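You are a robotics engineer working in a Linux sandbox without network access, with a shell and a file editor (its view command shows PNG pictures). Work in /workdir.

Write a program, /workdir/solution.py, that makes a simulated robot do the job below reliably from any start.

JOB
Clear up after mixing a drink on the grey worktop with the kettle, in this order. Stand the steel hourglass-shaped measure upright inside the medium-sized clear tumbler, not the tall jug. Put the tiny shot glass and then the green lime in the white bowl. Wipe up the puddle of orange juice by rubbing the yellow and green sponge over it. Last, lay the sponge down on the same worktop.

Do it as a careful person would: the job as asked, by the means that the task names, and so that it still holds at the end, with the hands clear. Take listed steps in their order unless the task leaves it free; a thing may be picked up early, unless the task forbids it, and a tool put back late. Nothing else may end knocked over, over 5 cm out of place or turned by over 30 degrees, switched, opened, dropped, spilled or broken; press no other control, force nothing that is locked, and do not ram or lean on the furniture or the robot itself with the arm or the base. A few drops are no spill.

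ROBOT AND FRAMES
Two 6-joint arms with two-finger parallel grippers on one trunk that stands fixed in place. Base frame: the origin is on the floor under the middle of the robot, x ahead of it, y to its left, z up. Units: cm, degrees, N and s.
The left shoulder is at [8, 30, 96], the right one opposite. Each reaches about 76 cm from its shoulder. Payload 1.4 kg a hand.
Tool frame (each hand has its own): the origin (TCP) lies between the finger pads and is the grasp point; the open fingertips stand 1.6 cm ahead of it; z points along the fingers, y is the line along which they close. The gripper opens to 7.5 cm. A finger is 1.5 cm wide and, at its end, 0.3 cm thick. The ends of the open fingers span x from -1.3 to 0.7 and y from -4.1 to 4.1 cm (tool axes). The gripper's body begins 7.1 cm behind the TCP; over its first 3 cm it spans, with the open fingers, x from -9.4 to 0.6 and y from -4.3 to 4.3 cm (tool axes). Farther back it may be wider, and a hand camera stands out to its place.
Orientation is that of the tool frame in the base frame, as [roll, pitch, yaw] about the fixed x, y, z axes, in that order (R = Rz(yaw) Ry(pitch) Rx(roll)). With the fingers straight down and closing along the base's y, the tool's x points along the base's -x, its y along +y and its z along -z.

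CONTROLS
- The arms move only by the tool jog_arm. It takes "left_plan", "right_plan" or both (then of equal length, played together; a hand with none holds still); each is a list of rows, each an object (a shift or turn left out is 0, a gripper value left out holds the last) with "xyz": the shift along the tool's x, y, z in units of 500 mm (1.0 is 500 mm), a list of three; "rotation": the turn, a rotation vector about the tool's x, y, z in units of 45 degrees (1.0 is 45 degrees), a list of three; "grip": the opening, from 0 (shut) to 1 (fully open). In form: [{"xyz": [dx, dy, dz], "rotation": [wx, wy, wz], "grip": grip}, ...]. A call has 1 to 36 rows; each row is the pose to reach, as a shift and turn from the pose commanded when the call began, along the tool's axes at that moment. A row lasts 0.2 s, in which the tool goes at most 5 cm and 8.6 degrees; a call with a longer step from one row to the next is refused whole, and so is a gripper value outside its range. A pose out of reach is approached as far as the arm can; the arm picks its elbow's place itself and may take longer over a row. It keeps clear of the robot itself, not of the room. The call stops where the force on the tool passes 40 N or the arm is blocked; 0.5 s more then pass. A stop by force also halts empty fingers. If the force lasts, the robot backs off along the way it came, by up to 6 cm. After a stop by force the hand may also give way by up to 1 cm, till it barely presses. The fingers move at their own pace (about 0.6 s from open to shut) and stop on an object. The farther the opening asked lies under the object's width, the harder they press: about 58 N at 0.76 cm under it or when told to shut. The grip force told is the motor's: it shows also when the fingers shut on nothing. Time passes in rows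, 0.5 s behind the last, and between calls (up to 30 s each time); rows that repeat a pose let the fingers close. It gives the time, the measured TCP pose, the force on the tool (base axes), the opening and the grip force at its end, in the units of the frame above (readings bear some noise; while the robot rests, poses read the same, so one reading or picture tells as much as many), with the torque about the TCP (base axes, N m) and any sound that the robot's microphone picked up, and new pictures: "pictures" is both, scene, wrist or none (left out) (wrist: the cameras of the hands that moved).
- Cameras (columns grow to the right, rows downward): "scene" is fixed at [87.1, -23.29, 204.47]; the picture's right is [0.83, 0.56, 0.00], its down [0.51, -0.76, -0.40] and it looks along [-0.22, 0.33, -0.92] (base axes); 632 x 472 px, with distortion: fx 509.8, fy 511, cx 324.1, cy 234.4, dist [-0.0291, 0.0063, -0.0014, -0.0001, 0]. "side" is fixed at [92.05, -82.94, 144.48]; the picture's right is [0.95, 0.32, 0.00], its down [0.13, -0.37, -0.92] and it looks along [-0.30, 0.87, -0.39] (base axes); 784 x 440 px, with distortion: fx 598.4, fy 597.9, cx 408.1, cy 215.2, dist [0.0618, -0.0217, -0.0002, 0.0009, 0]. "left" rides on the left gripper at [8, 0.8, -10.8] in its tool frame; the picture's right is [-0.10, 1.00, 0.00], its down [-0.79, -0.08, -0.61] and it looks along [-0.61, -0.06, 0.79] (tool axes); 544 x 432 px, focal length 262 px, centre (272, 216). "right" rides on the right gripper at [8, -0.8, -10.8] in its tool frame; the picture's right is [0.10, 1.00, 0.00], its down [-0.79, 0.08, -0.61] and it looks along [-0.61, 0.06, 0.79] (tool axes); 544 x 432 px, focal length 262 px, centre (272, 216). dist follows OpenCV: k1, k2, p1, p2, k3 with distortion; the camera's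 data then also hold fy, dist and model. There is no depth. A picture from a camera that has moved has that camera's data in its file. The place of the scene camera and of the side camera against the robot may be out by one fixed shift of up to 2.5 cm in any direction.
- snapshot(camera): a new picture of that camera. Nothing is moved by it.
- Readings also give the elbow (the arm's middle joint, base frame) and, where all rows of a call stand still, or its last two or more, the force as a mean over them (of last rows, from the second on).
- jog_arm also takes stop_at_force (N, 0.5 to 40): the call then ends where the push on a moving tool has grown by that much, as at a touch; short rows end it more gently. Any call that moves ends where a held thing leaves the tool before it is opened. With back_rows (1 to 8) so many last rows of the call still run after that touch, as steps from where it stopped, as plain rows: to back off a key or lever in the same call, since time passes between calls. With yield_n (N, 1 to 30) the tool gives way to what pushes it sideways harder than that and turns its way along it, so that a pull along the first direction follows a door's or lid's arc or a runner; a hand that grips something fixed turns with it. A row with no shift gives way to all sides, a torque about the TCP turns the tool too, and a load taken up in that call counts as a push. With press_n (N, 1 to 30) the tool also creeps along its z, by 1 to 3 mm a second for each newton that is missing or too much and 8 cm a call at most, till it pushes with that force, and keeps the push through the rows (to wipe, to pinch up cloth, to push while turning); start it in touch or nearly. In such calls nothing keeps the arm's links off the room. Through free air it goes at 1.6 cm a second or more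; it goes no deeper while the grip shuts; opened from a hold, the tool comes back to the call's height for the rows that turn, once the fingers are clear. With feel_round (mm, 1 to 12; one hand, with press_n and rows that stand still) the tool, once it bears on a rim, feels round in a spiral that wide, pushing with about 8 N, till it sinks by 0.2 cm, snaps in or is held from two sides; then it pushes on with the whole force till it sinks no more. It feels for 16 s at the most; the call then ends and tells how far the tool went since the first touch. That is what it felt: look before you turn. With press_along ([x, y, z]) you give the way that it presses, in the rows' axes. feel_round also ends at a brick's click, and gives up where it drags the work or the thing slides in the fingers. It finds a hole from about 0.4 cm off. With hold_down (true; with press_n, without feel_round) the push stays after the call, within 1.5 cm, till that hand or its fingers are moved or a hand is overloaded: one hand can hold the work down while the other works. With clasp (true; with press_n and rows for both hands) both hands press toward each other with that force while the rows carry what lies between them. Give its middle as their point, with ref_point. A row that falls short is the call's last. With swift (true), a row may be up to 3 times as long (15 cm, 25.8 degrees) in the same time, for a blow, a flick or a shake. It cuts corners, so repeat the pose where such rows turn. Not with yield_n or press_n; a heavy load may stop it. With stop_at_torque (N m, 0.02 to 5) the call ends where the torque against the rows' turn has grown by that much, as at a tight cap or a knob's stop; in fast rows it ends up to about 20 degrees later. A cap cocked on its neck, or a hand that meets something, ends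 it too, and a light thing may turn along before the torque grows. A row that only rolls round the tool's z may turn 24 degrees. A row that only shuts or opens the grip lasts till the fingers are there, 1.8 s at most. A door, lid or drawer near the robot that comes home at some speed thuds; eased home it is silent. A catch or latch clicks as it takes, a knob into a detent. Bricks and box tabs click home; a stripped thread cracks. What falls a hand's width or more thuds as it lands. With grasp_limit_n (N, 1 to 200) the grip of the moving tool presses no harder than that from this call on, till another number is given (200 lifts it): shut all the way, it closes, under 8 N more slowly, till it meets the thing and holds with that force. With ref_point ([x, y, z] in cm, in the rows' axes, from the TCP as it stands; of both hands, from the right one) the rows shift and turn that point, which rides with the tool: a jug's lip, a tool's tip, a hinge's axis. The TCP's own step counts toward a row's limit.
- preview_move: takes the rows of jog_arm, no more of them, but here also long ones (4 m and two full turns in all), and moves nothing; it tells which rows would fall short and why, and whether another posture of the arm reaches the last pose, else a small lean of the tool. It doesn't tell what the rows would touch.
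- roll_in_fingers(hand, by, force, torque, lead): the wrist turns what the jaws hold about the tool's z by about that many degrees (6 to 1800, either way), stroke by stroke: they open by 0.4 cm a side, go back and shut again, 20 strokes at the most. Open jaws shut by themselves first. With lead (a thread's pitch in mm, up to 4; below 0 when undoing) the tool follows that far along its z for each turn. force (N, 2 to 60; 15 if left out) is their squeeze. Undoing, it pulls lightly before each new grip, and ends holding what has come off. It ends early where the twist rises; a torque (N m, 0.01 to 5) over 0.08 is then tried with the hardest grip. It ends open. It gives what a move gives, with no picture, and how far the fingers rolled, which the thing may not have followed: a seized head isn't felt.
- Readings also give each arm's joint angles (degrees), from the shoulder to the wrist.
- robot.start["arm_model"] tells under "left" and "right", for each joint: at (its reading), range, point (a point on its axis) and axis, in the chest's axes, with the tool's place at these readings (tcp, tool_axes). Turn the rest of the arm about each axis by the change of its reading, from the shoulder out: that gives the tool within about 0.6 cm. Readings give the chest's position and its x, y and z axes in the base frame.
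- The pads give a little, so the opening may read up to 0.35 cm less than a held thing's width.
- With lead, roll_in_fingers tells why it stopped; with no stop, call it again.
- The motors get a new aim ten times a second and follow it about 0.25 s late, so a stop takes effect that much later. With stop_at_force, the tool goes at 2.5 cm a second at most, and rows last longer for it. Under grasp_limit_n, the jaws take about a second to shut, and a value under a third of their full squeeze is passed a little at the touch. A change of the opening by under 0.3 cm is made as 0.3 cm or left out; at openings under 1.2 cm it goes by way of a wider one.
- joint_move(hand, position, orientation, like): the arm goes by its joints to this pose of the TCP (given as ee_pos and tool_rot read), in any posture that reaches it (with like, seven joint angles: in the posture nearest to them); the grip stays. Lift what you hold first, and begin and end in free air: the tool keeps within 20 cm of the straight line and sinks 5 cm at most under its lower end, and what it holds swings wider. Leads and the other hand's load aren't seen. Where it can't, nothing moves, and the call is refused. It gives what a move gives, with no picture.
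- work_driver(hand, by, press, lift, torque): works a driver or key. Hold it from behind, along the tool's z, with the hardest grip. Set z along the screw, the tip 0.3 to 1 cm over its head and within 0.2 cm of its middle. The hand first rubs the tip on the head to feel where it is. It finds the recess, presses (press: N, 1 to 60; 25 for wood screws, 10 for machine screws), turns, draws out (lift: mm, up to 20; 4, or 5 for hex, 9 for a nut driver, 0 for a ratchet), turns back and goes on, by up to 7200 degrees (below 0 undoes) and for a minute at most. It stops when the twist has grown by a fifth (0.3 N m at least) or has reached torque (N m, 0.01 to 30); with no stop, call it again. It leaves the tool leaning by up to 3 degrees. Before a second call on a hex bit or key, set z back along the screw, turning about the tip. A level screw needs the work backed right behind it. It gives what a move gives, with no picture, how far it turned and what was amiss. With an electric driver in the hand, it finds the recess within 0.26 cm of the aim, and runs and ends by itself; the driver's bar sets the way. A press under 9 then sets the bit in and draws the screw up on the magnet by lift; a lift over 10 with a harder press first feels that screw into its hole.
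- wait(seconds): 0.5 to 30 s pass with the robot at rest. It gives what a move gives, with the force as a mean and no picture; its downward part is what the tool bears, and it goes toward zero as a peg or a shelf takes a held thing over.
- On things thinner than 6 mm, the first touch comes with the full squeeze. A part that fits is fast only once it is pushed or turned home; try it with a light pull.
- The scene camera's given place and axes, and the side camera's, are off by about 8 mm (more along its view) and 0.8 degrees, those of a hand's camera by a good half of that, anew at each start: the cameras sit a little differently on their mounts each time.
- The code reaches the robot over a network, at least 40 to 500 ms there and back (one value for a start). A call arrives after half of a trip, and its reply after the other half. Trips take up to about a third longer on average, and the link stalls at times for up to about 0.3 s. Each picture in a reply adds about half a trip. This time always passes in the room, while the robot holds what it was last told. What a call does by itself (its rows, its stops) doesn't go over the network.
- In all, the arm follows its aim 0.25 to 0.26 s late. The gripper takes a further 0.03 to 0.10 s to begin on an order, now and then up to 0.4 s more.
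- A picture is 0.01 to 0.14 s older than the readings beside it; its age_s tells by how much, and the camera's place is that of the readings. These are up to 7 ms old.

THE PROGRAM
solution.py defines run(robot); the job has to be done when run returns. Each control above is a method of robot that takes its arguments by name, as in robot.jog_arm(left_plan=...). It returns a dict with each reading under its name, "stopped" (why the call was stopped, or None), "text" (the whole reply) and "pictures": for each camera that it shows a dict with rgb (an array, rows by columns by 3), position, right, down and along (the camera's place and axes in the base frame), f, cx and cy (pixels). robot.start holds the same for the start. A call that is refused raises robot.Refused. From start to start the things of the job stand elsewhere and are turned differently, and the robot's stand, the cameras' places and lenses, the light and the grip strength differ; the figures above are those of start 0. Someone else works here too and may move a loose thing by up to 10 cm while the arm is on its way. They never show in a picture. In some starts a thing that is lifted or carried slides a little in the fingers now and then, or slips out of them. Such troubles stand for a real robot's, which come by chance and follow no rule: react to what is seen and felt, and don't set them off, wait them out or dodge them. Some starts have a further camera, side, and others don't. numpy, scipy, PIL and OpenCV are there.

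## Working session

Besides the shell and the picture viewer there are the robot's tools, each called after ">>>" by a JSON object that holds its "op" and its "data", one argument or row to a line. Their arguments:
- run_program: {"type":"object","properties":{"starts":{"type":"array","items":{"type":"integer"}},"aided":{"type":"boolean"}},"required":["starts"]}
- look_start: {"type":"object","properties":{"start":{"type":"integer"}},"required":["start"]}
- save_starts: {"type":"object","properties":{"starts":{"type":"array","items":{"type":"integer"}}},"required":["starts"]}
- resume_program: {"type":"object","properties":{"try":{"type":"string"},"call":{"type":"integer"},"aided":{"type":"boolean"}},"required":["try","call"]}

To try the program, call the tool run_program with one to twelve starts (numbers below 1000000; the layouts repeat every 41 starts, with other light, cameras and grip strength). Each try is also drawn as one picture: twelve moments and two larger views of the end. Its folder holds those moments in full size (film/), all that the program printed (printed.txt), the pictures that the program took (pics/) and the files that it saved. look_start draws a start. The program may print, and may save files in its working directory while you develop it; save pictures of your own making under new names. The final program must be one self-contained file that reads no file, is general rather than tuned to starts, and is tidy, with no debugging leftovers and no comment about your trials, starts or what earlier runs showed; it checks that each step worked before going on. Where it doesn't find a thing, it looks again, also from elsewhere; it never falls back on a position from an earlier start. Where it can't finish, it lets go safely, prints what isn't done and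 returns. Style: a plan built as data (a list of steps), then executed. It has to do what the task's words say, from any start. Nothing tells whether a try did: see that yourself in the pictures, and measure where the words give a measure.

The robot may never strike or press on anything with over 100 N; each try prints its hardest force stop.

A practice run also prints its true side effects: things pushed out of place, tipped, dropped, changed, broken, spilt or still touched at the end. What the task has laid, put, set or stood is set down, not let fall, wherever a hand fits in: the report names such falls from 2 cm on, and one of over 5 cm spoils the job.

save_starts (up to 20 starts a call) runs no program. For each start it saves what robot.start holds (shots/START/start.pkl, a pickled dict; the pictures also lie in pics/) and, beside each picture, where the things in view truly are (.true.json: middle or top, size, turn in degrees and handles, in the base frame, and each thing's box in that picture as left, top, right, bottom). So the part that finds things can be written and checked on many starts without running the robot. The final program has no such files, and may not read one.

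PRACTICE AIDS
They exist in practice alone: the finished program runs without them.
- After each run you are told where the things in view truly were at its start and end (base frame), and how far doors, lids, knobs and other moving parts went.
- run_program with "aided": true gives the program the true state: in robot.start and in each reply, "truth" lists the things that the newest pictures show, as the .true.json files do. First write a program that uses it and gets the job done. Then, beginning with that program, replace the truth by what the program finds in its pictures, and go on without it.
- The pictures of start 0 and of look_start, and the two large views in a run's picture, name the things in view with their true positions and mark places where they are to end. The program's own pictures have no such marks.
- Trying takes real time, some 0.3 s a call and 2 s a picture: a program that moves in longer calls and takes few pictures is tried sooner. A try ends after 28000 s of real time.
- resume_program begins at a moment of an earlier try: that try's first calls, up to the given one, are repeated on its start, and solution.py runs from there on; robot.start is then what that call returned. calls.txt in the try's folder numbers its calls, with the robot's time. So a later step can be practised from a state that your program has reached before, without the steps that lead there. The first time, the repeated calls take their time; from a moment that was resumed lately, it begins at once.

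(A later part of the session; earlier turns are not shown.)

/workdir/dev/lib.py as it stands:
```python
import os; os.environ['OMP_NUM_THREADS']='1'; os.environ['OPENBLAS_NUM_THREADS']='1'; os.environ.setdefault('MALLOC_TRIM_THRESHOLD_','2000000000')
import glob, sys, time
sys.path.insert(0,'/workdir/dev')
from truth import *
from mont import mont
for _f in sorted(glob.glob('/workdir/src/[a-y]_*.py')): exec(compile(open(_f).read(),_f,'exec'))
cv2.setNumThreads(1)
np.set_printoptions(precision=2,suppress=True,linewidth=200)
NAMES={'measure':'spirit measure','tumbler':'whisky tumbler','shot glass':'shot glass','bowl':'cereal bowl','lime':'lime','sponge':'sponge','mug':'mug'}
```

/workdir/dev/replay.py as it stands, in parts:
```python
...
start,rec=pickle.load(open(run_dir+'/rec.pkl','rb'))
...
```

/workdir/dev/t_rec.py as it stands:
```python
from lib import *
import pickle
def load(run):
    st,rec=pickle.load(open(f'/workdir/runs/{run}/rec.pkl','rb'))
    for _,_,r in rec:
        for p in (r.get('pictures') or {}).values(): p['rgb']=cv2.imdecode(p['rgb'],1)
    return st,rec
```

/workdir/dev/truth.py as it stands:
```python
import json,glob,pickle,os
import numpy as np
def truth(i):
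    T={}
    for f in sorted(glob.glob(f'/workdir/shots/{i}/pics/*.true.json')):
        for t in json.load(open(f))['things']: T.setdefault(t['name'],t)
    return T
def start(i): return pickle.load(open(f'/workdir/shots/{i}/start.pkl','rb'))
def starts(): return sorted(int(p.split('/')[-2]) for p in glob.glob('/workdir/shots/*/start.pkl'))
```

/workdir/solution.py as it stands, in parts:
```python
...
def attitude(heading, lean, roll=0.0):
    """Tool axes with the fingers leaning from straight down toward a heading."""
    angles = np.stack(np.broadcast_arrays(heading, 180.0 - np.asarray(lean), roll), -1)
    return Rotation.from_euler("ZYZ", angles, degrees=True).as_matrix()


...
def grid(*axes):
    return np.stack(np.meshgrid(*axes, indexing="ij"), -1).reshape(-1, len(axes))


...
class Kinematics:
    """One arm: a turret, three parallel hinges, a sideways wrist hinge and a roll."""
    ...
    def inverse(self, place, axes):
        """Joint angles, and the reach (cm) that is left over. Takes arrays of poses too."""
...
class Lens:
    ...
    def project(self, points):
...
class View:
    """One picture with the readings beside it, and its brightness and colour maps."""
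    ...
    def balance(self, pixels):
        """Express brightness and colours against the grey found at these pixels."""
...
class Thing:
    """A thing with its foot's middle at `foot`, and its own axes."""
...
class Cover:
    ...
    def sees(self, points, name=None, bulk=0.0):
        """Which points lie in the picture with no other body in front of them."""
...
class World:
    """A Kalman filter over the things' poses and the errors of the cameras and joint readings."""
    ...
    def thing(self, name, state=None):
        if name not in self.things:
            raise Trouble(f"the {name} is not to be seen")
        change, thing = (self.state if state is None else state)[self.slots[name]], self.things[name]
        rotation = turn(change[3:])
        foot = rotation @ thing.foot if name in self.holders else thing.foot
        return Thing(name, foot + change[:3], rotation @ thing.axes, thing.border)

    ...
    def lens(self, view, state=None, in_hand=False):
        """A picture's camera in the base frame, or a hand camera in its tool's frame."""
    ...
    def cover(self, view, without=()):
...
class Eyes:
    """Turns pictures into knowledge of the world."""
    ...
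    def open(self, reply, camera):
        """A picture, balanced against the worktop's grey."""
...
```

View /workdir/v/m.png

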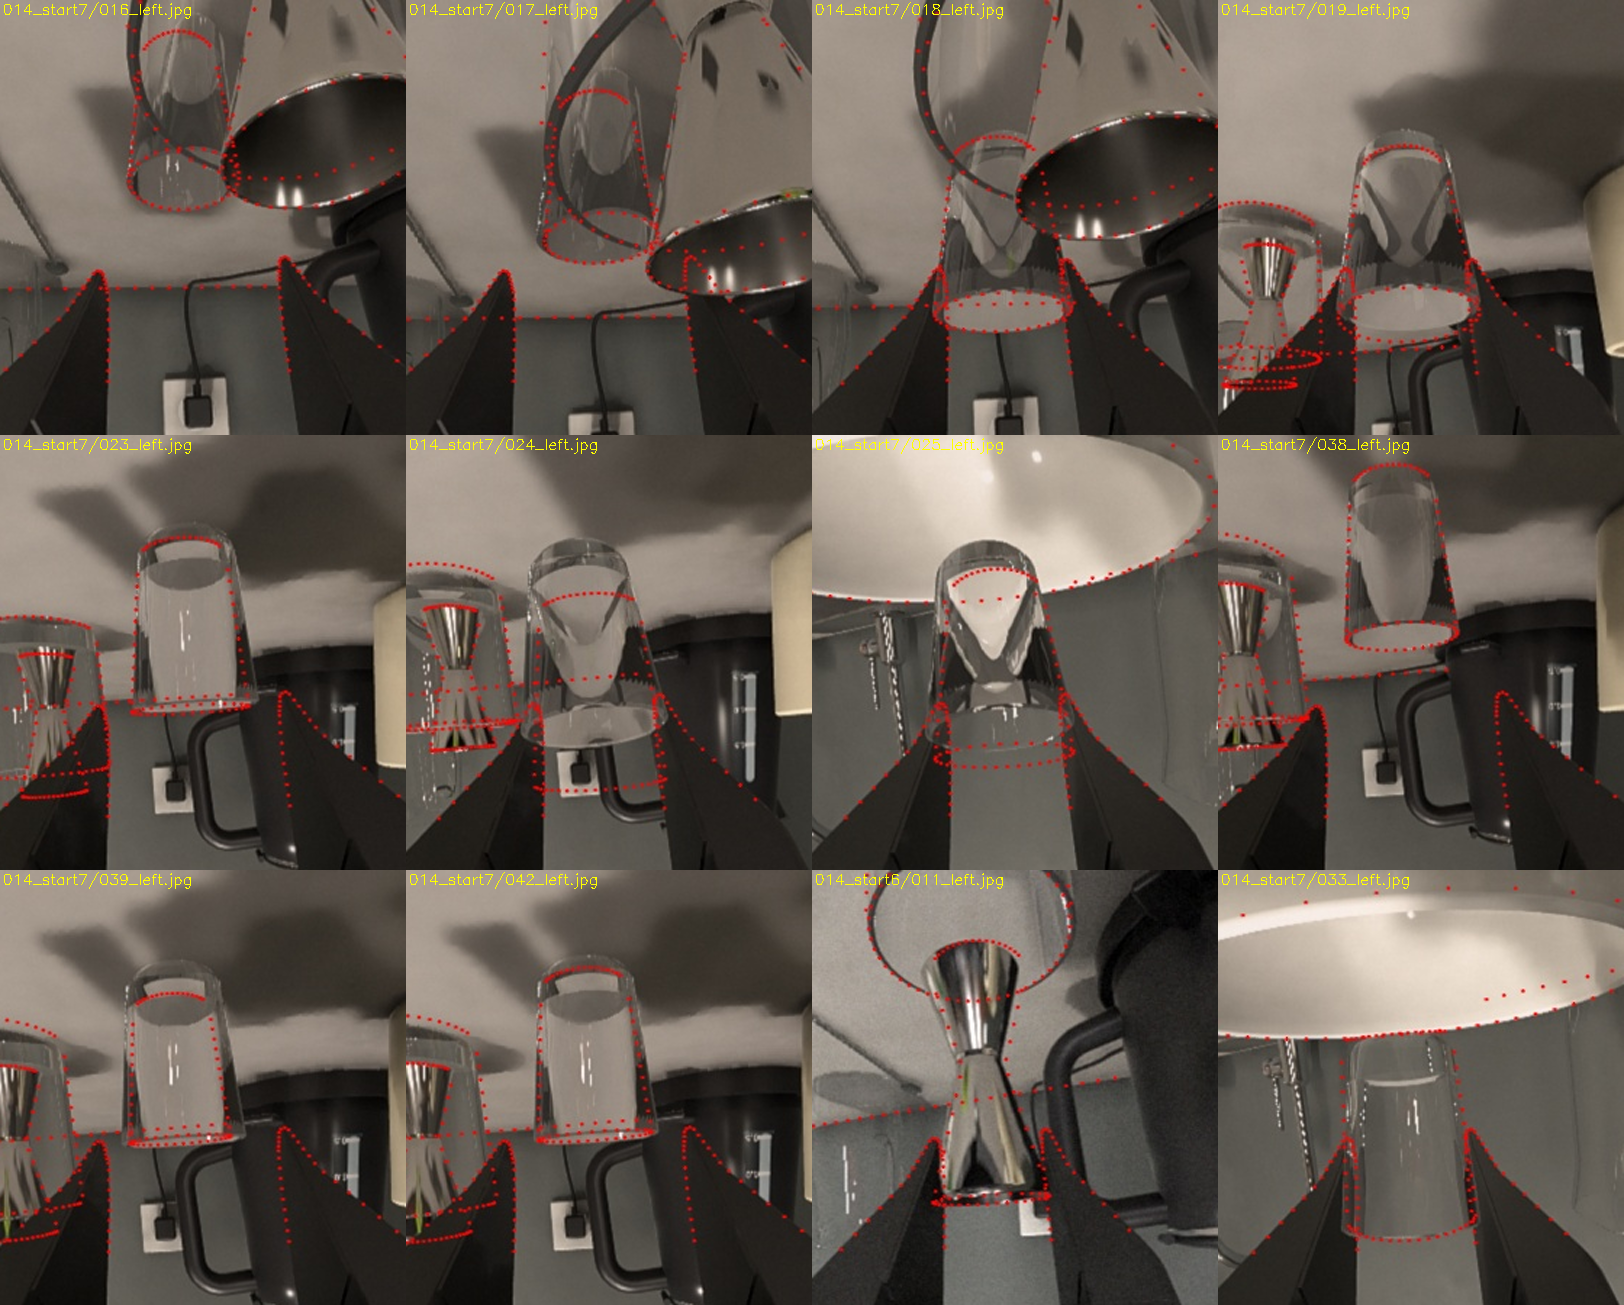

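```bash
cd /workdir && export MALLOC_TRIM_THRESHOLD_=2000000000 MALLOC_MMAP_THRESHOLD_=2000000000 && cat > /tmp/hook.py <<'EOF'
_SNAP = []
_follow3 = Eyes.follow
def _follow4(self, view, watched=(), *a, **k):
    W = self.world
    _SNAP.append(dict(n=_N[0] + 1, time=view.reply['time'], camera=view.camera, watched=tuple(watched), state=W.state.copy(), spread=W.spread.copy(), slots=dict(W.slots),
                      things={n: dict(t.__dict__) for n, t in W.things.items()}, holders=dict(W.holders)))
    s = _follow3(self, view, watched, *a, **k); _SNAP[-1]['scores'] = s
    return s
Eyes.follow = _follow4
_run5 = run
def run(robot):
    try: _run5(robot)
    finally: pickle.dump(_SNAP, open('snap.pkl', 'wb'))
EOF
cat /tmp/hook.py >> dev/z_debug.py
cat > /tmp/d.sh <<'EOF'
r=$1; cat runs/$r/solution.py /tmp/hook.py > /tmp/s_$r.py; RP=/tmp/rp_$r python3 dev/replay.py runs/$r /tmp/s_$r.py >/dev/null; cp /tmp/rp_$r/snap.pkl runs/$r/; rm -rf /tmp/rp_$r
EOF
cat >> dev/t_rec.py <<'EOF'
def snaps(run):
    st,rec=pickle.load(open(f'/workdir/runs/{run}/rec.pkl','rb')); R={(r['time'],c):r for _,_,r in rec for c in (r.get('pictures') or {})}
    for s in pickle.load(open(f'/workdir/runs/{run}/snap.pkl','rb')):
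        def world(s=s):
            W=World(st); W.state,W.spread,W.slots,W.holders=s['state'].copy(),s['spread'].copy(),dict(s['slots']),dict(s['holders'])
            W.things={n:Thing(**d) for n,d in s['things'].items()}; return W
        def view(W,s=s):
            r=dict(R[s['time'],s['camera']]); r['pictures']={c:dict(p,rgb=cv2.imdecode(p['rgb'],1)) for c,p in r['pictures'].items()}
            v=View(r,s['camera']); cells=W.thing('worktop').world(grid(np.arange(1,50,1.5),np.arange(-70,-5,1.5),[0]))
            v.balance(W.lens(v).project(cells[W.cover(v).sees(cells)])); return v
        s['world'],s['view']=world,view
        yield s
EOF
(for s in 0 5 6 7 16 1 3 4 8 10 34 9; do echo 014_start$s; done | xargs -P2 -n1 bash /tmp/d.sh) > /tmp/d.log 2>&1 &
sed 's/J\[[^]]*\]//' runs/014_start9/log.txt | cut -c1-150 | sed -n '/take measure/,$p' | grep -v "^ *[0-9]* t.* to" | grep -v "^== \(survey\|make\|recover\)" | head -70; cd dev; python3 -c "
from lib import *
K=Kinematics(start(0),'left'); print(K.offset,K.upper,K.fore,K.palm,K.wrist,K.bend,K.foot,K.range.T)
for h in (5,9,18):
  print(h,[ (L,round(max(r for r in np.arange(30,90,.1) if K.inverse(K.foot*[1,1,0]+[r,0,91+h],attitude(0,L))[1]>0),1)) for L in (40,50,55,60,65,70,75,80,90)])"
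```

```text
== take measure 
  #8 left wor50 tum78 sho80 mea50   wor>[48.2 56.4 91.0] tum>[78.0 16.7 91.0] sho>[65.4 6.1 91.0] mea>[61.3 25.0 91.0]
  #9 left wor43 tum47 mea45   P[-0.0 -0.1 -0.1 0.5 -0.5 -0.4]
 22 grip 35 {'grip': 0.0} gaps 3.92 7.51 31.7 0.1 
  #10 left mea51 wor45 tum68   held [8.6 0.0 2.5][-55.2 -0.0 -15.4]
== set_down  
  #11 left mea73   held [8.5 -0.0 -0.5][-57.1 -0.0 -5.2]
  #12 scene pud75 spo75 bow53 wor75 tum84 sho83 
!! TROUBLE the measure cannot be brought to the tumbler
  #13 scene pud74 wor75 lim76 spo75 bow53 tum85 sho70 
== set_down  
  #14 left mea84 wor27 tum59   held [8.5 -0.0 0.5][-55.1 -0.0 -15.7]
  #15 left mea81 wor29 tum62 sho84   held [9.0 -0.0 -0.2][-56.0 -0.0 -12.0] spo>[51.1 -15.1 91.0]
 38 grip  {'grip': 0.6666666666666666} gaps 5.02 7.51 0.0 0.0 
  #16 left wor35 mea35 tum80   wor>[47.6 56.3 91.0] pud>[55.5 4.1 91.0] lim>[49.2 16.8 91.0] bow>[68.7 -5.4 91.0] mea>[54.0 27.1 91.0]
== take measure 
  #17 left wor40 tum66 sho68 mea58   tum>[77.5 16.7 91.0] sho>[64.9 6.1 91.0] mea>[55.4 27.2 91.0]
  #18 left wor39 tum60 sho80 mea66   P[0.1 -0.1 -0.3 -0.8 -0.7 -0.1] mea>[54.3 26.7 91.0]
 46 grip 35 {'grip': 0.0} gaps 4.05 7.51 32.2 0.0 
  #19 left mea67 wor37 tum69 sho75   held [8.5 0.0 1.2][-56.4 -0.1 -10.2]
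== set_down  
  #20 left mea82   held [8.5 0.0 1.3][-56.0 -0.1 -12.0]
  #21 scene pud75 spo75 bow56 wor75 tum84 sho81 
  #22 left mea79   held [8.5 0.0 1.4][-55.8 -0.1 -12.8]
  #23 scene pud75 spo75 bow55 wor75 tum85 sho73 
  #24 left mea81 tum76   held [8.6 0.0 1.3][-55.8 -0.1 -12.9]
 60 grip  {'grip': 0.6666666666666666} gaps 5.05 7.51 0.0 0.0 
  #25 left mea58 tum54   P[-0.1 -0.0 -0.1 0.4 0.5 -0.0] mea>[77.7 16.7 92.5]
  #26 scene pud74 wor75 lim76 spo75 bow55 mea86 tum83 sho70 
== take shot glass 
  #27 right bow81 mea1 tum33 sho69   sho>[64.2 5.8 91.0]
  #28 right mea8 tum35 sho81  
 71 grip 35 {'grip': 0.0} gaps 5.05 4.48 0.0 31.8 
  #29 right sho85 bow72   held [4.8 -0.0 1.9][-52.2 0.0 -23.7]
== set_down  
  #30 right sho56 mea32 bow89   held [4.8 -0.0 1.9][-51.9 0.0 -24.3]
  #31 right sho62 mea35 tum59 bow87   held [4.3 -0.0 2.6][-47.2 0.0 -32.4]
  #32 right sho5 mea43 tum36 bow43   held [4.3 -0.0 2.6][-47.2 0.0 -32.4]
 85 grip  {'grip': 0.72} gaps 5.05 5.37 0.2 0.0 
  #33 right bow73 mea13 tum77 sho20   sho>[67.7 -5.2 92.1]
  #34 scene pud74 wor74 lim75 spo75 bow51 mea87 tum83 sho71 
== stopover lime  
== take lime 
  #35 left pud72 spo48 bow67 wor49 mea8 tum67 lim63  
  #36 left pud71 spo52 wor40 mea39 tum55 lim62  
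 96 grip 25 {'grip': 0.0} gaps 4.19 5.37 22.1 0.1 
  #37 left lim60 pud71 spo48 bow27 mea37 tum44   held [1.9 0.0 1.7][-43.4 -0.1 -37.4]
== set_down  
  #38 left lim58 spo41   held [1.8 0.0 1.7][-43.3 -0.1 -37.6] sho>[67.2 -5.0 92.1]
  #39 left lim58 pud56 spo61 bow78   P[0.1 0.3 -0.1 -0.2 0.1 -0.6] held [1.8 0.0 1.8][-43.1 -0.1 -37.8]
110 grip  {'grip': 0.74} gaps 5.56 5.37 0.0 0.0 
  #40 left pud63 lim63 spo43 bow78   lim>[55.7 -6.2 91.0]
== take lime 
  #41 right pud63 spo45 bow72 mea-9 tum57 sho33 lim65  
  #42 right pud64 spo44 bow66 lim61  
122 grip 25 {'grip': 0.0} gaps 5.56 4.16 0.0 22.7 
  #43 right lim50 pud58 spo41 bow83   held [2.2 -0.4 2.3][-37.7 9.1 -42.2]
== set_down  
!! TROUBLE the lime cannot be brought to the bowl
  #44 scene pud75 wor74 bow64 mea87 tum83 sho74 
== set_down  
  #45 right lim44 pud67 spo63 bow53 mea19 tum66   held [2.2 -0.4 2.3][-37.7 9.1 -42.2]
  #46 right lim45 pud69 spo59 tum74   held [2.2 -0.4 2.3][-37.7 9.1 -42.2]
135 grip  {'grip': 0.74} gaps 5.56 5.56 0.0 0.0 
  #47 right pud68 lim58 spo68 bow72 tum58 sho19   lim>[55.6 -6.3 91.0]
== take lime 
  #48 right pud68 spo71 bow70 wor45 mea8 tum59 sho28 lim60  
  #49 right pud69 spo67 bow82 tum72 sho27 lim52  
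143 grip 25 {'grip': 0.0} gaps 5.56 4.21 0.0 22.0 
  #50 right lim48 pud68 spo70 bow81   held [1.6 -0.4 2.4][-32.6 9.6 -46.1]
2.0 26.394620664067137 25.226442476100356 7.3942691695423 [ -4.41  -0.01 -16.63] 13.763416352607024 [ 5.99 30.01 96.  ] [[-148.  -88.    2.  -88.    2. -118.]
 [ 173.  118.  175.   88.  178.  118.]]
5 [(40, np.float64(61.1)), (50, np.float64(65.6)), (55, np.float64(67.7)), (60, np.float64(69.7)), (65, np.float64(71.5)), (70, np.float64(73.1)), (75, np.float64(74.6)), (80, np.float64(75.8)), (90, np.float64(77.4))]
9 [(40, np.float64(59.0)), (50, np.float64(63.8)), (55, np.float64(66.1)), (60, np.float64(68.2)), (65, np.float64(70.2)), (70, np.float64(72.0)), (75, np.float64(73.6)), (80, np.float64(74.9)), (90, np.float64(76.9))]
18 [(40, np.float64(52.6)), (50, np.float64(58.2)), (55, np.float64(60.8)), (60, np.float64(63.4)), (65, np.float64(65.8)), (70, np.float64(68.0)), (75, np.float64(70.0)), (80, np.float64(71.8)), (90, np.float64(74.6))]
```

```bash
cd /workdir && wc -l src/*.py && cat /tmp/d.log | tail -20 && cat src/a_base.py
```

```text
  178 src/a_base.py
  267 src/b_pictures.py
  137 src/c_overhead.py
  287 src/d_world.py
  111 src/e_eyes.py
  245 src/f_planner.py
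  122 src/g_arm.py
  376 src/h_job.py
 1723 total
"""Clear up after mixing a drink.

The overhead camera finds the things. One filter fuses their outlines in the overhead and hand
pictures, and so learns the places of the things, the errors of the camera mounts and the errors of
the joint readings together. Every grasp and every set-down is chosen among many hand attitudes by
reach and clearance, aimed with a close look, and checked afterwards. Units: cm, degrees, N.
"""
import copy
from dataclasses import dataclass
from functools import lru_cache

import cv2
import numpy as np
from scipy.spatial.transform import Rotation

# ------------------------------------------------------------------------------------------ shapes

TOP = 91.0                                   # height of the worktop
WORKTOP = (59.6, 74.9)                       # its depth, and its width from the wall to the sink
PROFILES = {                                 # round things: (height, radius) from foot to rim
    "measure": [(0, 1.85), (3.7, 0.8), (8.8, 2.1)],
    "tumbler": [(0, 3.55), (8.8, 3.95)],
    "shot glass": [(0, 1.75), (6.0, 2.35)],
    "bowl": [(0, 3.4), (0.7, 3.5), (2, 5.3), (3, 6.15), (4, 6.8), (5, 7.15), (6.8, 7.45)],
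    "mug": [(0, 3.9), (9.5, 3.95)],
    "kettle": [(0, 8.95), (2.3, 8.95), (2.4, 7.9), (21.3, 5.9)],
}
HOLLOWS = {                                  # inner walls, from the floor to the rim
    "tumbler": [(1.5, 3.35), (8.8, 3.7)],
    "bowl": [(1.1, 3.1), (2, 4.6), (3, 5.6), (4, 6.35), (5, 6.8), (6.8, 7.1)],
}
SWITCH = -60.0                               # where the kettle's switch is, from its handle
BOXES = {                                    # other parts: (yaw, middle, half sizes)
    "kettle": [(0, (9.6, 0, 12.5), (3.6, 1.3, 7.5)), (SWITCH, (10.2, 0, 3.6), (2.2, 1.4, 1.2))],
    "mug": [(0, (5.6, 0, 5.2), (2.1, 0.8, 3.3))],
    "sponge": [(0, (0, 0, 1.6), (4.5, 3.0, 1.6))],
}
LIME = np.array([2.85, 2.37, 2.37])          # half axes
SPONGE = np.array([4.6, 3.1, 1.6])           # half sizes
SPONGE_PAD = 0.65                            # thickness of its green side
GAP = 7.5                                    # the gripper's full opening
FINGER_EDGE = np.array([                     # a finger's outline in the hand camera; y from its pad
    [0.95, 1.84, -4.79], [0.69, 0.70, -1.30], [0.59, 0.27, 1.55], [0.51, 0, 1.50],
    [-0.55, 0.03, 1.51], [-1.62, 0.01, 0.27], [-2.96, 0.09, -1.24]])
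HANDS = ("left", "right")
UP = np.array([0.0, 0.0, 1.0])


class Trouble(Exception):
    """Something is not as the step expected; the step may be tried anew."""


def unit(v):
    v = np.asarray(v, float)
    return v / (np.linalg.norm(v, axis=-1, keepdims=True) + 1e-12)


def turn(vector):
    """Rotation matrix of a rotation vector."""
    return Rotation.from_rotvec(vector, degrees=True).as_matrix()


def turn_of(matrix):
    """Rotation vector of a rotation matrix."""
    return Rotation.from_matrix(matrix).as_rotvec(degrees=True)


def apply(matrices, vectors):
    return np.einsum("...ij,...j->...i", matrices, vectors)


def attitude(heading, lean, roll=0.0):
    """Tool axes with the fingers leaning from straight down toward a heading."""
    angles = np.stack(np.broadcast_arrays(heading, 180.0 - np.asarray(lean), roll), -1)
    return Rotation.from_euler("ZYZ", angles, degrees=True).as_matrix()


def compass(angle):
    a = np.radians(angle)
    return np.stack([np.cos(a), np.sin(a), np.zeros_like(a)], -1)


def bearing(v):
    return np.degrees(np.arctan2(v[..., 1], v[..., 0]))


def round_angles(count):
    return np.linspace(0, 360, count, endpoint=False)


def grid(*axes):
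    return np.stack(np.meshgrid(*axes, indexing="ij"), -1).reshape(-1, len(axes))


def tool_pose(reply, hand):
    axes = Rotation.from_euler("xyz", reply[hand + "_tool_rot"], degrees=True).as_matrix()
    return np.array(reply[hand + "_ee_pos"], float), axes


# -------------------------------------------------------------------------------------- kinematics

class Kinematics:
    """One arm: a turret, three parallel hinges, a sideways wrist hinge and a roll."""

    def __init__(self, start, hand):
        model, used = start["arm_model"][hand], [0, 1, 3, 4, 5, 6]
        chest = np.array(start["chest position"])
        self.points = points = np.array(model["point"])[used] + chest
        self.axes = axes = unit(np.array(model["axis"])[used])
        self.at = np.array(model["at"])[used]
        self.range = np.array(model["range"])[used]
        self.tcp = np.array(model["tcp"]) + chest
        self.tool = Rotation.from_matrix(np.array(model["tool_axes"]).T).as_matrix()
        self.side = -np.sign(axes[0, 2])
        self.foot = points[0] * [1, 1, 0] + points[1, 2] * UP
        self.offset = np.linalg.norm(points[1] - self.foot)
        wrist = points[5] + axes[5] * ((points[4] - points[5]) @ axes[5])
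        links = np.diff([points[1], points[2], points[3], wrist], axis=0)
        self.upper, self.fore, self.palm = np.linalg.norm(links, axis=1)
        self.wrist = self.tool.T @ (wrist - self.tcp)
        self.bend = self.at[2] - np.degrees(np.arccos(unit(links[0]) @ unit(links[1])))

    def forward(self, joints):
        """The tool's place and axes. Takes arrays of postures too."""
        place, axes = self.tcp, self.tool
        for k in reversed(range(6)):
            rotation = turn(self.axes[k] * (joints[..., k, None] - self.at[k]))
            place, axes = self.points[k] + apply(rotation, place - self.points[k]), rotation @ axes
        return place, axes

    def inverse(self, place, axes):
        """Joint angles, and the reach (cm) that is left over. Takes arrays of poses too."""
        wrist = place + axes @ self.wrist - self.foot
        swing = bearing(wrist)
        out, across, fingers = compass(swing), compass(swing + 90), axes[..., :, 2]
        pitch = np.arctan2((fingers * out).sum(-1), fingers[..., 2]) % (2 * np.pi)
        r = (wrist * out).sum(-1) - self.offset - self.palm * np.sin(pitch)
        h = wrist[..., 2] - self.palm * np.cos(pitch)
        span = np.hypot(r, h)
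        cosine = (span ** 2 - self.upper ** 2 - self.fore ** 2) / (2 * self.upper * self.fore)
        elbow = np.arccos(np.clip(cosine, -1, 1))
        shoulder = np.arctan2(r, h) - np.arctan2(self.fore * np.sin(elbow),
                                                 self.upper + self.fore * np.cos(elbow))
        elbow = elbow + np.radians(self.bend)
        sideways = np.pi / 2 + self.side * np.arcsin(np.clip((fingers * across).sum(-1), -1, 1))
        level = out * np.cos(pitch)[..., None] - UP * np.sin(pitch)[..., None]
        roll = -self.side * np.arctan2((np.cross(level, axes[..., :, 0]) * fingers).sum(-1),
                                       (level * axes[..., :, 0]).sum(-1))
        joints = np.stack([np.radians(-self.side * swing), shoulder, elbow,
                           pitch - shoulder - elbow, sideways, roll], -1)
        return np.degrees(joints), self.upper + self.fore - span

    def spare(self, place, axes, errors, shift):
        """Room left to the limits of reach and of the joints (4 degrees count as 1 cm), truly and as read."""
        rooms = []
        for target, offsets in ((place, 0), (place - shift, errors)):
            joints, reach = self.inverse(target, axes)
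            rooms += [reach, np.minimum(joints - offsets - self.range[:, 0], self.range[:, 1] + offsets - joints).min(-1) / 4]
        return np.min(rooms, axis=0)

    @lru_cache(16)
    def nudges(self, joints):
        """Turns of the joints that shift the tool by 1 cm along each base axis and keep its attitude."""
        place, axes = self.forward(joints + 0.01 * np.eye(7, 6, -1))
        rates = np.hstack([np.degrees(place[1:] - place[0]) / 100, turn_of(axes[1:] @ axes[0].T)]) / 0.01
        return np.degrees(rates @ np.linalg.inv(rates.T @ rates + 0.012 ** 2 * np.eye(6)))[:, :3] / 100

    def skeleton(self, joints):
        """Shoulder, elbow, end of the forearm and wrist."""
        out = compass(-self.side * joints[..., 0])
        pitches = np.radians(np.cumsum(joints[..., 1:4], -1) - [0, self.bend, 0])
        points = [self.foot + self.offset * out]
        for k, length in enumerate((self.upper, self.fore, self.palm)):
            pitch = pitches[..., k, None]
            points.append(points[-1] + length * (out * np.sin(pitch) + UP * np.cos(pitch)))
        return np.stack(points, -2)
```

```bash
cd /workdir && cat src/b_pictures.py
```

```text
# ---------------------------------------------------------------------------------------- pictures

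class Lens:
    """A camera's place, axes and optics."""

    def __init__(self, picture):
        self.place = np.array(picture["position"], float)
        axes = np.array([picture["right"], picture["down"], picture["along"]], float).T
        self.axes = Rotation.from_matrix(axes).as_matrix()
        self.focal = np.array([picture["f"], picture.get("fy", picture["f"])])
        self.centre = np.array([picture["cx"], picture["cy"]]) - 0.5
        self.dist = np.array(picture.get("dist", np.zeros(5)), float)

    def at(self, place, axes):
        lens = copy.copy(self)
        lens.place, lens.axes = place, axes
        return lens

    def depth(self, points):
        return (points - self.place) @ self.axes[:, 2]

    def project(self, points):
        local = (points - self.place) @ self.axes
        flat = np.clip(local[..., :2] / np.maximum(local[..., 2:], 0.1), -3, 3)
        if self.dist.any():
            k1, k2, p1, p2, k3 = self.dist
            x, y = flat[..., 0], flat[..., 1]
            r2 = x * x + y * y
            gain = 1 + r2 * (k1 + r2 * (k2 + r2 * k3))
            flat = np.stack([x * gain + 2 * p1 * x * y + p2 * (r2 + 2 * x * x),
                             y * gain + p1 * (r2 + 2 * y * y) + 2 * p2 * x * y], -1)
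        return flat * self.focal + self.centre


def sample(image, pixels):
    """Interpolated image values at an array of pixels."""
    flat = np.asarray(pixels, np.float32).reshape(-1, 2)
    rows = np.pad(flat, ((0, -len(flat) % 512), (0, 0))).reshape(-1, 512, 2)
    values = cv2.remap(image, rows, None, cv2.INTER_LINEAR, borderMode=cv2.BORDER_REPLICATE)
    return values.reshape((-1,) + image.shape[2:])[:len(flat)].reshape(pixels.shape[:-1] + image.shape[2:])


def blur(image, sigma):
    return cv2.GaussianBlur(image, (0, 0), sigma)


def disc(radius):
    return cv2.getStructuringElement(cv2.MORPH_ELLIPSE, (2 * radius + 1, 2 * radius + 1))


class View:
    """One picture with the readings beside it, and its brightness and colour maps."""

    def __init__(self, reply, camera):
        picture = reply["pictures"][camera]
        self.camera, self.reply, self.lens = camera, reply, Lens(picture)
        self.log = np.log(np.asarray(picture["rgb"], np.float32) + 6)
        self.size = np.array(self.log.shape[1::-1])
        self.maps, self.slopes = {}, {}

    def balance(self, pixels):
        """Express brightness and colours against the grey found at these pixels."""
        pixels = pixels[self.shows(pixels)]
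        red, green, blue = np.moveaxis(self.log, -1, 0)
        raw = np.stack([self.log.mean(-1), red - green, blue - green], -1)
        grey = np.median(sample(raw, pixels) if len(pixels) > 30 else raw[::8, ::8].reshape(-1, 3), 0)
        light, red, blue = np.moveaxis(raw - grey, -1, 0)
        lit = np.clip(light + 2.0, 0, 0.6) / 0.6
        self.maps = {
            "light": np.ascontiguousarray(light),
            "lime": lit * np.clip(-blue / 1.1 - 3 * np.maximum(red, 0) - 2 * np.maximum(0.5 * blue - red, 0), 0, 1),
            "green": lit * np.clip((0.16 * blue - red) / 0.5, 0, 1),
            "orange": lit * np.clip((red + 0.3 * blue) / 0.14, 0, 1) * np.clip(-blue / 0.1, 0, 1),
            "cream": lit * np.clip(-blue / 0.14, 0, 1) * np.clip((blue + 0.55) / 0.2, 0, 1),
        }
        self.slopes = {}

    def shows(self, pixels, margin=3):
        return ((pixels > margin) & (pixels < self.size - 1 - margin)).all(-1)

    def slope(self, name):
        """Gradient of a map; for 'glass', the structure tensor of the brightness."""
        if name not in self.slopes:
            image = blur(self.maps["light"], 0.6) if name == "glass" else blur(self.maps[name], 0.9)
            gx, gy = cv2.Sobel(image, -1, 1, 0) / 8, cv2.Sobel(image, -1, 0, 1) / 8
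            self.slopes[name] = (blur(np.dstack([gx * gx - gy * gy, 2 * gx * gy, gx * gx + gy * gy]), 1.0)
                                 if name == "glass" else np.dstack([gx, gy]))
        return self.slopes[name]

    def edge(self, kind, pixels, normals):
        """Strength (1 is a fair edge) of an edge of this kind, across these outward normals."""
        nx, ny = normals[..., 0], normals[..., 1]
        if kind == "glass":
            tensor = sample(self.slope("glass"), pixels)
            across = tensor[..., 0] * (nx * nx - ny * ny) + tensor[..., 1] * 2 * nx * ny
            return (np.sqrt(np.maximum(tensor[..., 2] + across, 0) / 2)
                    - np.sqrt(np.maximum(tensor[..., 2] - across, 0) / 2)) / 0.012
        name, scale = {"bright": ("light", -0.03), "dark": ("light", 0.04)}.get(kind, (kind, -0.08))
        slope = sample(self.slope(name), pixels)
        return (slope[..., 0] * nx + slope[..., 1] * ny) / scale


# ------------------------------------------------------------------------------------------ things

@dataclass
class Thing:
    """A thing with its foot's middle at `foot`, and its own axes."""
    name: str
    foot: np.ndarray
    axes: np.ndarray
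    border: np.ndarray = None                # a puddle's shape

    def world(self, points):
        return self.foot + np.asarray(points, float) @ self.axes.T

    def own(self, points):
        return (points - self.foot) @ self.axes

    @property
    def yaw(self):
        return bearing(self.axes[:, 0])

    @property
    def height(self):
        if self.name in PROFILES:
            return PROFILES[self.name][-1][0]
        return {"lime": 2 * LIME[2], "sponge": 2 * SPONGE[2]}.get(self.name, 0.0)

    def hulls(self):
        """Convex point sets that make up the thing's body."""
        spokes = compass(round_angles(16))
        if self.name == "lime":
            return [self.world(np.vstack([(spokes * np.cos(a) + UP * np.sin(a)) * LIME + UP * LIME[2]
                                          for a in np.radians([-75, -35, 0, 35, 75])]))]
        rings = [self.world(spokes * r + UP * z) for z, r in PROFILES.get(self.name, [])]
        corners = grid(np.linspace(-1, 1, 4), [-1, 0, 1], [-1, 1])
        return ([np.vstack(pair) for pair in zip(rings, rings[1:])] +
                [self.world((middle + corners * half) @ turn(UP * yaw).T)
                 for yaw, middle, half in BOXES.get(self.name, [])])

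    def distance(self, points):
        """How far points are from the thing (negative inside it)."""
        own = self.own(points)
        if self.name == "worktop":
            x, y, z = np.moveaxis(own, -1, 0)
            return np.minimum(np.maximum(-x, z), np.minimum(np.maximum(-x - 4, -y), WORKTOP[0] - x))
        if self.name == "lime":
            return (np.linalg.norm((own - UP * LIME[2]) / LIME, axis=-1) - 1) * LIME[2]
        result = np.full(own.shape[:-1], np.inf)
        if self.name in PROFILES:
            table = section(self.name)
            rows = np.clip((own[..., 2] + 10) * 20 + 0.5, 0, len(table) - 1).astype(int)
            result = table[rows, np.minimum(np.hypot(own[..., 0], own[..., 1]) * 20 + 0.5, 399).astype(int)]
        for yaw, middle, half in BOXES.get(self.name, []):
            excess = abs(own @ turn(UP * yaw) - middle) - half
            result = np.minimum(result, np.linalg.norm(np.maximum(excess, 0), axis=-1) + np.minimum(excess.max(-1), 0))
        return result

    def outline(self, eye):
        """Edges seen from `eye`, as (kind, points, tangents, outward directions)."""
        eye = self.own(eye)
        if self.name == "worktop":
            along = np.linspace(0, 1, 24)[:, None]
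            depth, width = WORKTOP
            edges = [("bright", [depth, -22, 0] - along * [0, width - 22, 0], [0, 1, 0], [1, 0, 0])]
            if eye[2] > 60:
                edges.append(("bright", along * [0.6 * depth, 0, 0], [1, 0, 0], [0, 1, 0]))
        elif self.name == "puddle":
            tangents = unit(np.roll(self.border, -1, 0) - np.roll(self.border, 1, 0))
            edges = [("orange", self.border, tangents, np.cross(tangents, UP))]
        elif self.name == "sponge":
            edges = [("green", *sponge_border(eye))]
        elif self.name == "lime":
            edges = [("lime", *lime_border(eye))]
        else:
            edges = round_edges(self.name, eye)
        return [(kind, self.world(points), np.broadcast_to(tangents, points.shape) @ self.axes.T,
                 np.broadcast_to(out, points.shape) @ self.axes.T)
                for kind, points, tangents, out in edges if len(points)]


@lru_cache(None)
def section(name):
    """Distances to a round thing, by height (from 10 cm below it) and radius, in steps of 0.5 mm."""
    inner = HOLLOWS.get(name, PROFILES[name][-1:])
    polygon = np.array([(0, 0)] + PROFILES[name] + inner[::-1] + [(inner[0][0], 0)])
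    body = cv2.fillPoly(np.zeros((900, 400), np.uint8), [np.int32(np.round((polygon[:, ::-1] + [0, 10]) * 20))], 1)
    outside, inside = (cv2.distanceTransform(mask, cv2.DIST_L2, cv2.DIST_MASK_PRECISE) for mask in (1 - body, body))
    return (outside - inside) / 20


def sponge_border(eye):
    """The border of the green pad: its lower edge on the sides that face the eye."""
    points, out = [], []
    for normal, count in (([1, 0, 0], 7), ([-1, 0, 0], 7), ([0, 1, 0], 10), ([0, -1, 0], 10)):
        along, middle = np.cross(UP, normal) * (SPONGE - 0.8), normal * SPONGE
        height = 2 * SPONGE[2] - (SPONGE_PAD if (eye - middle) @ normal > 0 else 0.1)
        points.append(middle + UP * height + np.linspace(-1, 1, count)[:, None] * along)
        out.append(np.tile(normal, (count, 1)))
    return np.vstack(points), np.cross(UP, np.vstack(out)), np.vstack(out)


def lime_border(eye):
    sight = (eye - UP * LIME[2]) / LIME
    near = 1 / np.linalg.norm(sight)
    u = unit(np.cross(sight, [1, 0.3, 0]) + np.cross(sight, UP) * 3)
    out = compass(round_angles(32)) @ np.array([u, np.cross(unit(sight), u), 0 * u])
    points = unit(sight) * near + out * np.sqrt(max(1 - near ** 2, 0))
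    return points * LIME + UP * LIME[2], np.cross(unit(sight), out) * LIME, out * LIME


def round_edges(name, eye):
    profile = np.array(PROFILES[name])
    height, radius = profile[-1]
    steep = eye[2] - height > 1.5 * np.hypot(*eye[:2])
    spokes = compass(round_angles(48 if radius > 3 else 32))
    if eye[2] < height:                      # from below, only the near side of the rim shows
        spokes = compass(bearing(eye) + np.linspace(-70, 70, 20))
    kind = {"measure": "dark", "bowl": "bright", "shot glass": "dark" if steep else "glass"}.get(name, "glass")
    radius -= 0.1 * (name == "tumbler")
    edges = [(kind, spokes * radius + UP * height, np.cross(UP, spokes), spokes + 20 * UP * (eye[2] < height))]
    if not steep and name != "bowl":
        z = np.linspace(0.6, height - 0.4, 12)
        r = np.interp(z, *profile.T)
        flare = (np.interp(z + 0.05, *profile.T) - r) / 0.05
        cosine = (r + flare * (eye[2] - z)) / np.hypot(*eye[:2])
        z, r, flare, cosine = (v[abs(cosine) < 0.95, None] for v in (z, r, flare, cosine))
        for side in (-1, 1):
            out = compass(bearing(eye) + side * np.degrees(np.arccos(cosine[:, 0])))
            edges.append(("glass", out * r + UP * z, out * flare + UP, out))
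        out = compass(bearing(eye) + np.linspace(-55, 55, 16))
        edges.append(("glass", out * profile[0, 1], np.cross(UP, out), out - UP))
    return edges


def finger_outline(gap):
    """The fingers' edges in the tool frame, in the form of Thing.outline."""
    edges = []
    for side in (-1, 1):
        corners = (FINGER_EDGE + [0, gap / 2, 0]) * [1, side, 1]
        points = np.vstack([a + (b - a) * (np.arange(n)[:, None] + 0.5) / n
                            for a, b, n in zip(corners, corners[1:], (6, 6, 2, 5, 4, 5))])
        tangents = np.repeat(unit(np.diff(corners, axis=0)), (6, 6, 2, 5, 4, 5), axis=0)
        edges.append(("dark", points, tangents, points - [-0.3, side * (gap / 2 + 0.15), -3.0]))
    return edges


@lru_cache(None)
def hand_balls(gap):
    """Balls that fill the hand with its camera, as rows of x, y, z (tool frame) and radius."""
    finger = [(1.35, 0.18, (0.4, -0.4)), (0.0, 0.27, (0.35, -0.6, -1.5)), (-1.3, 0.38, (0.3, -1.2, -2.6)),
              (-3.0, 0.65, (0.2, -2.0, -4.3)), (-4.8, 0.95, (0.0, -3.0, -6.2)), (-6.5, 1.3, (-0.3, -4.0, -7.6))]
    balls = [(x, side * (gap / 2 + r), z, r) for z, r, xs in finger for x in xs for side in (-1, 1)]
    balls += [(x, y, -8.7, 3.0) for x in (-1.8, -7.0) for y in (-2.5, 2.5)]
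    balls += [(-4.4, 0, -13, 4.0), (-9, 0, -17, 4.0), (1.5, 0, -12, 1.4), (5, 0, -12, 1.4), (9, 0, -12, 2.3)]
    return np.array(balls)


def hand_hulls(gap):
    """Convex point sets that make up the hand, in the tool frame."""
    hulls = [grid([-9.4, 0.9], [-5, 5], [-10, -6])]
    for side in (-1, 1):
        for part in (FINGER_EDGE[1:], np.vstack([FINGER_EDGE[[0, 1, 6]], [[1, 2.6, -7], [-8.7, 0, -6]]])):
            hulls.append((part + [0, gap / 2, 0]) * [1, side, 1])
    return hulls
```

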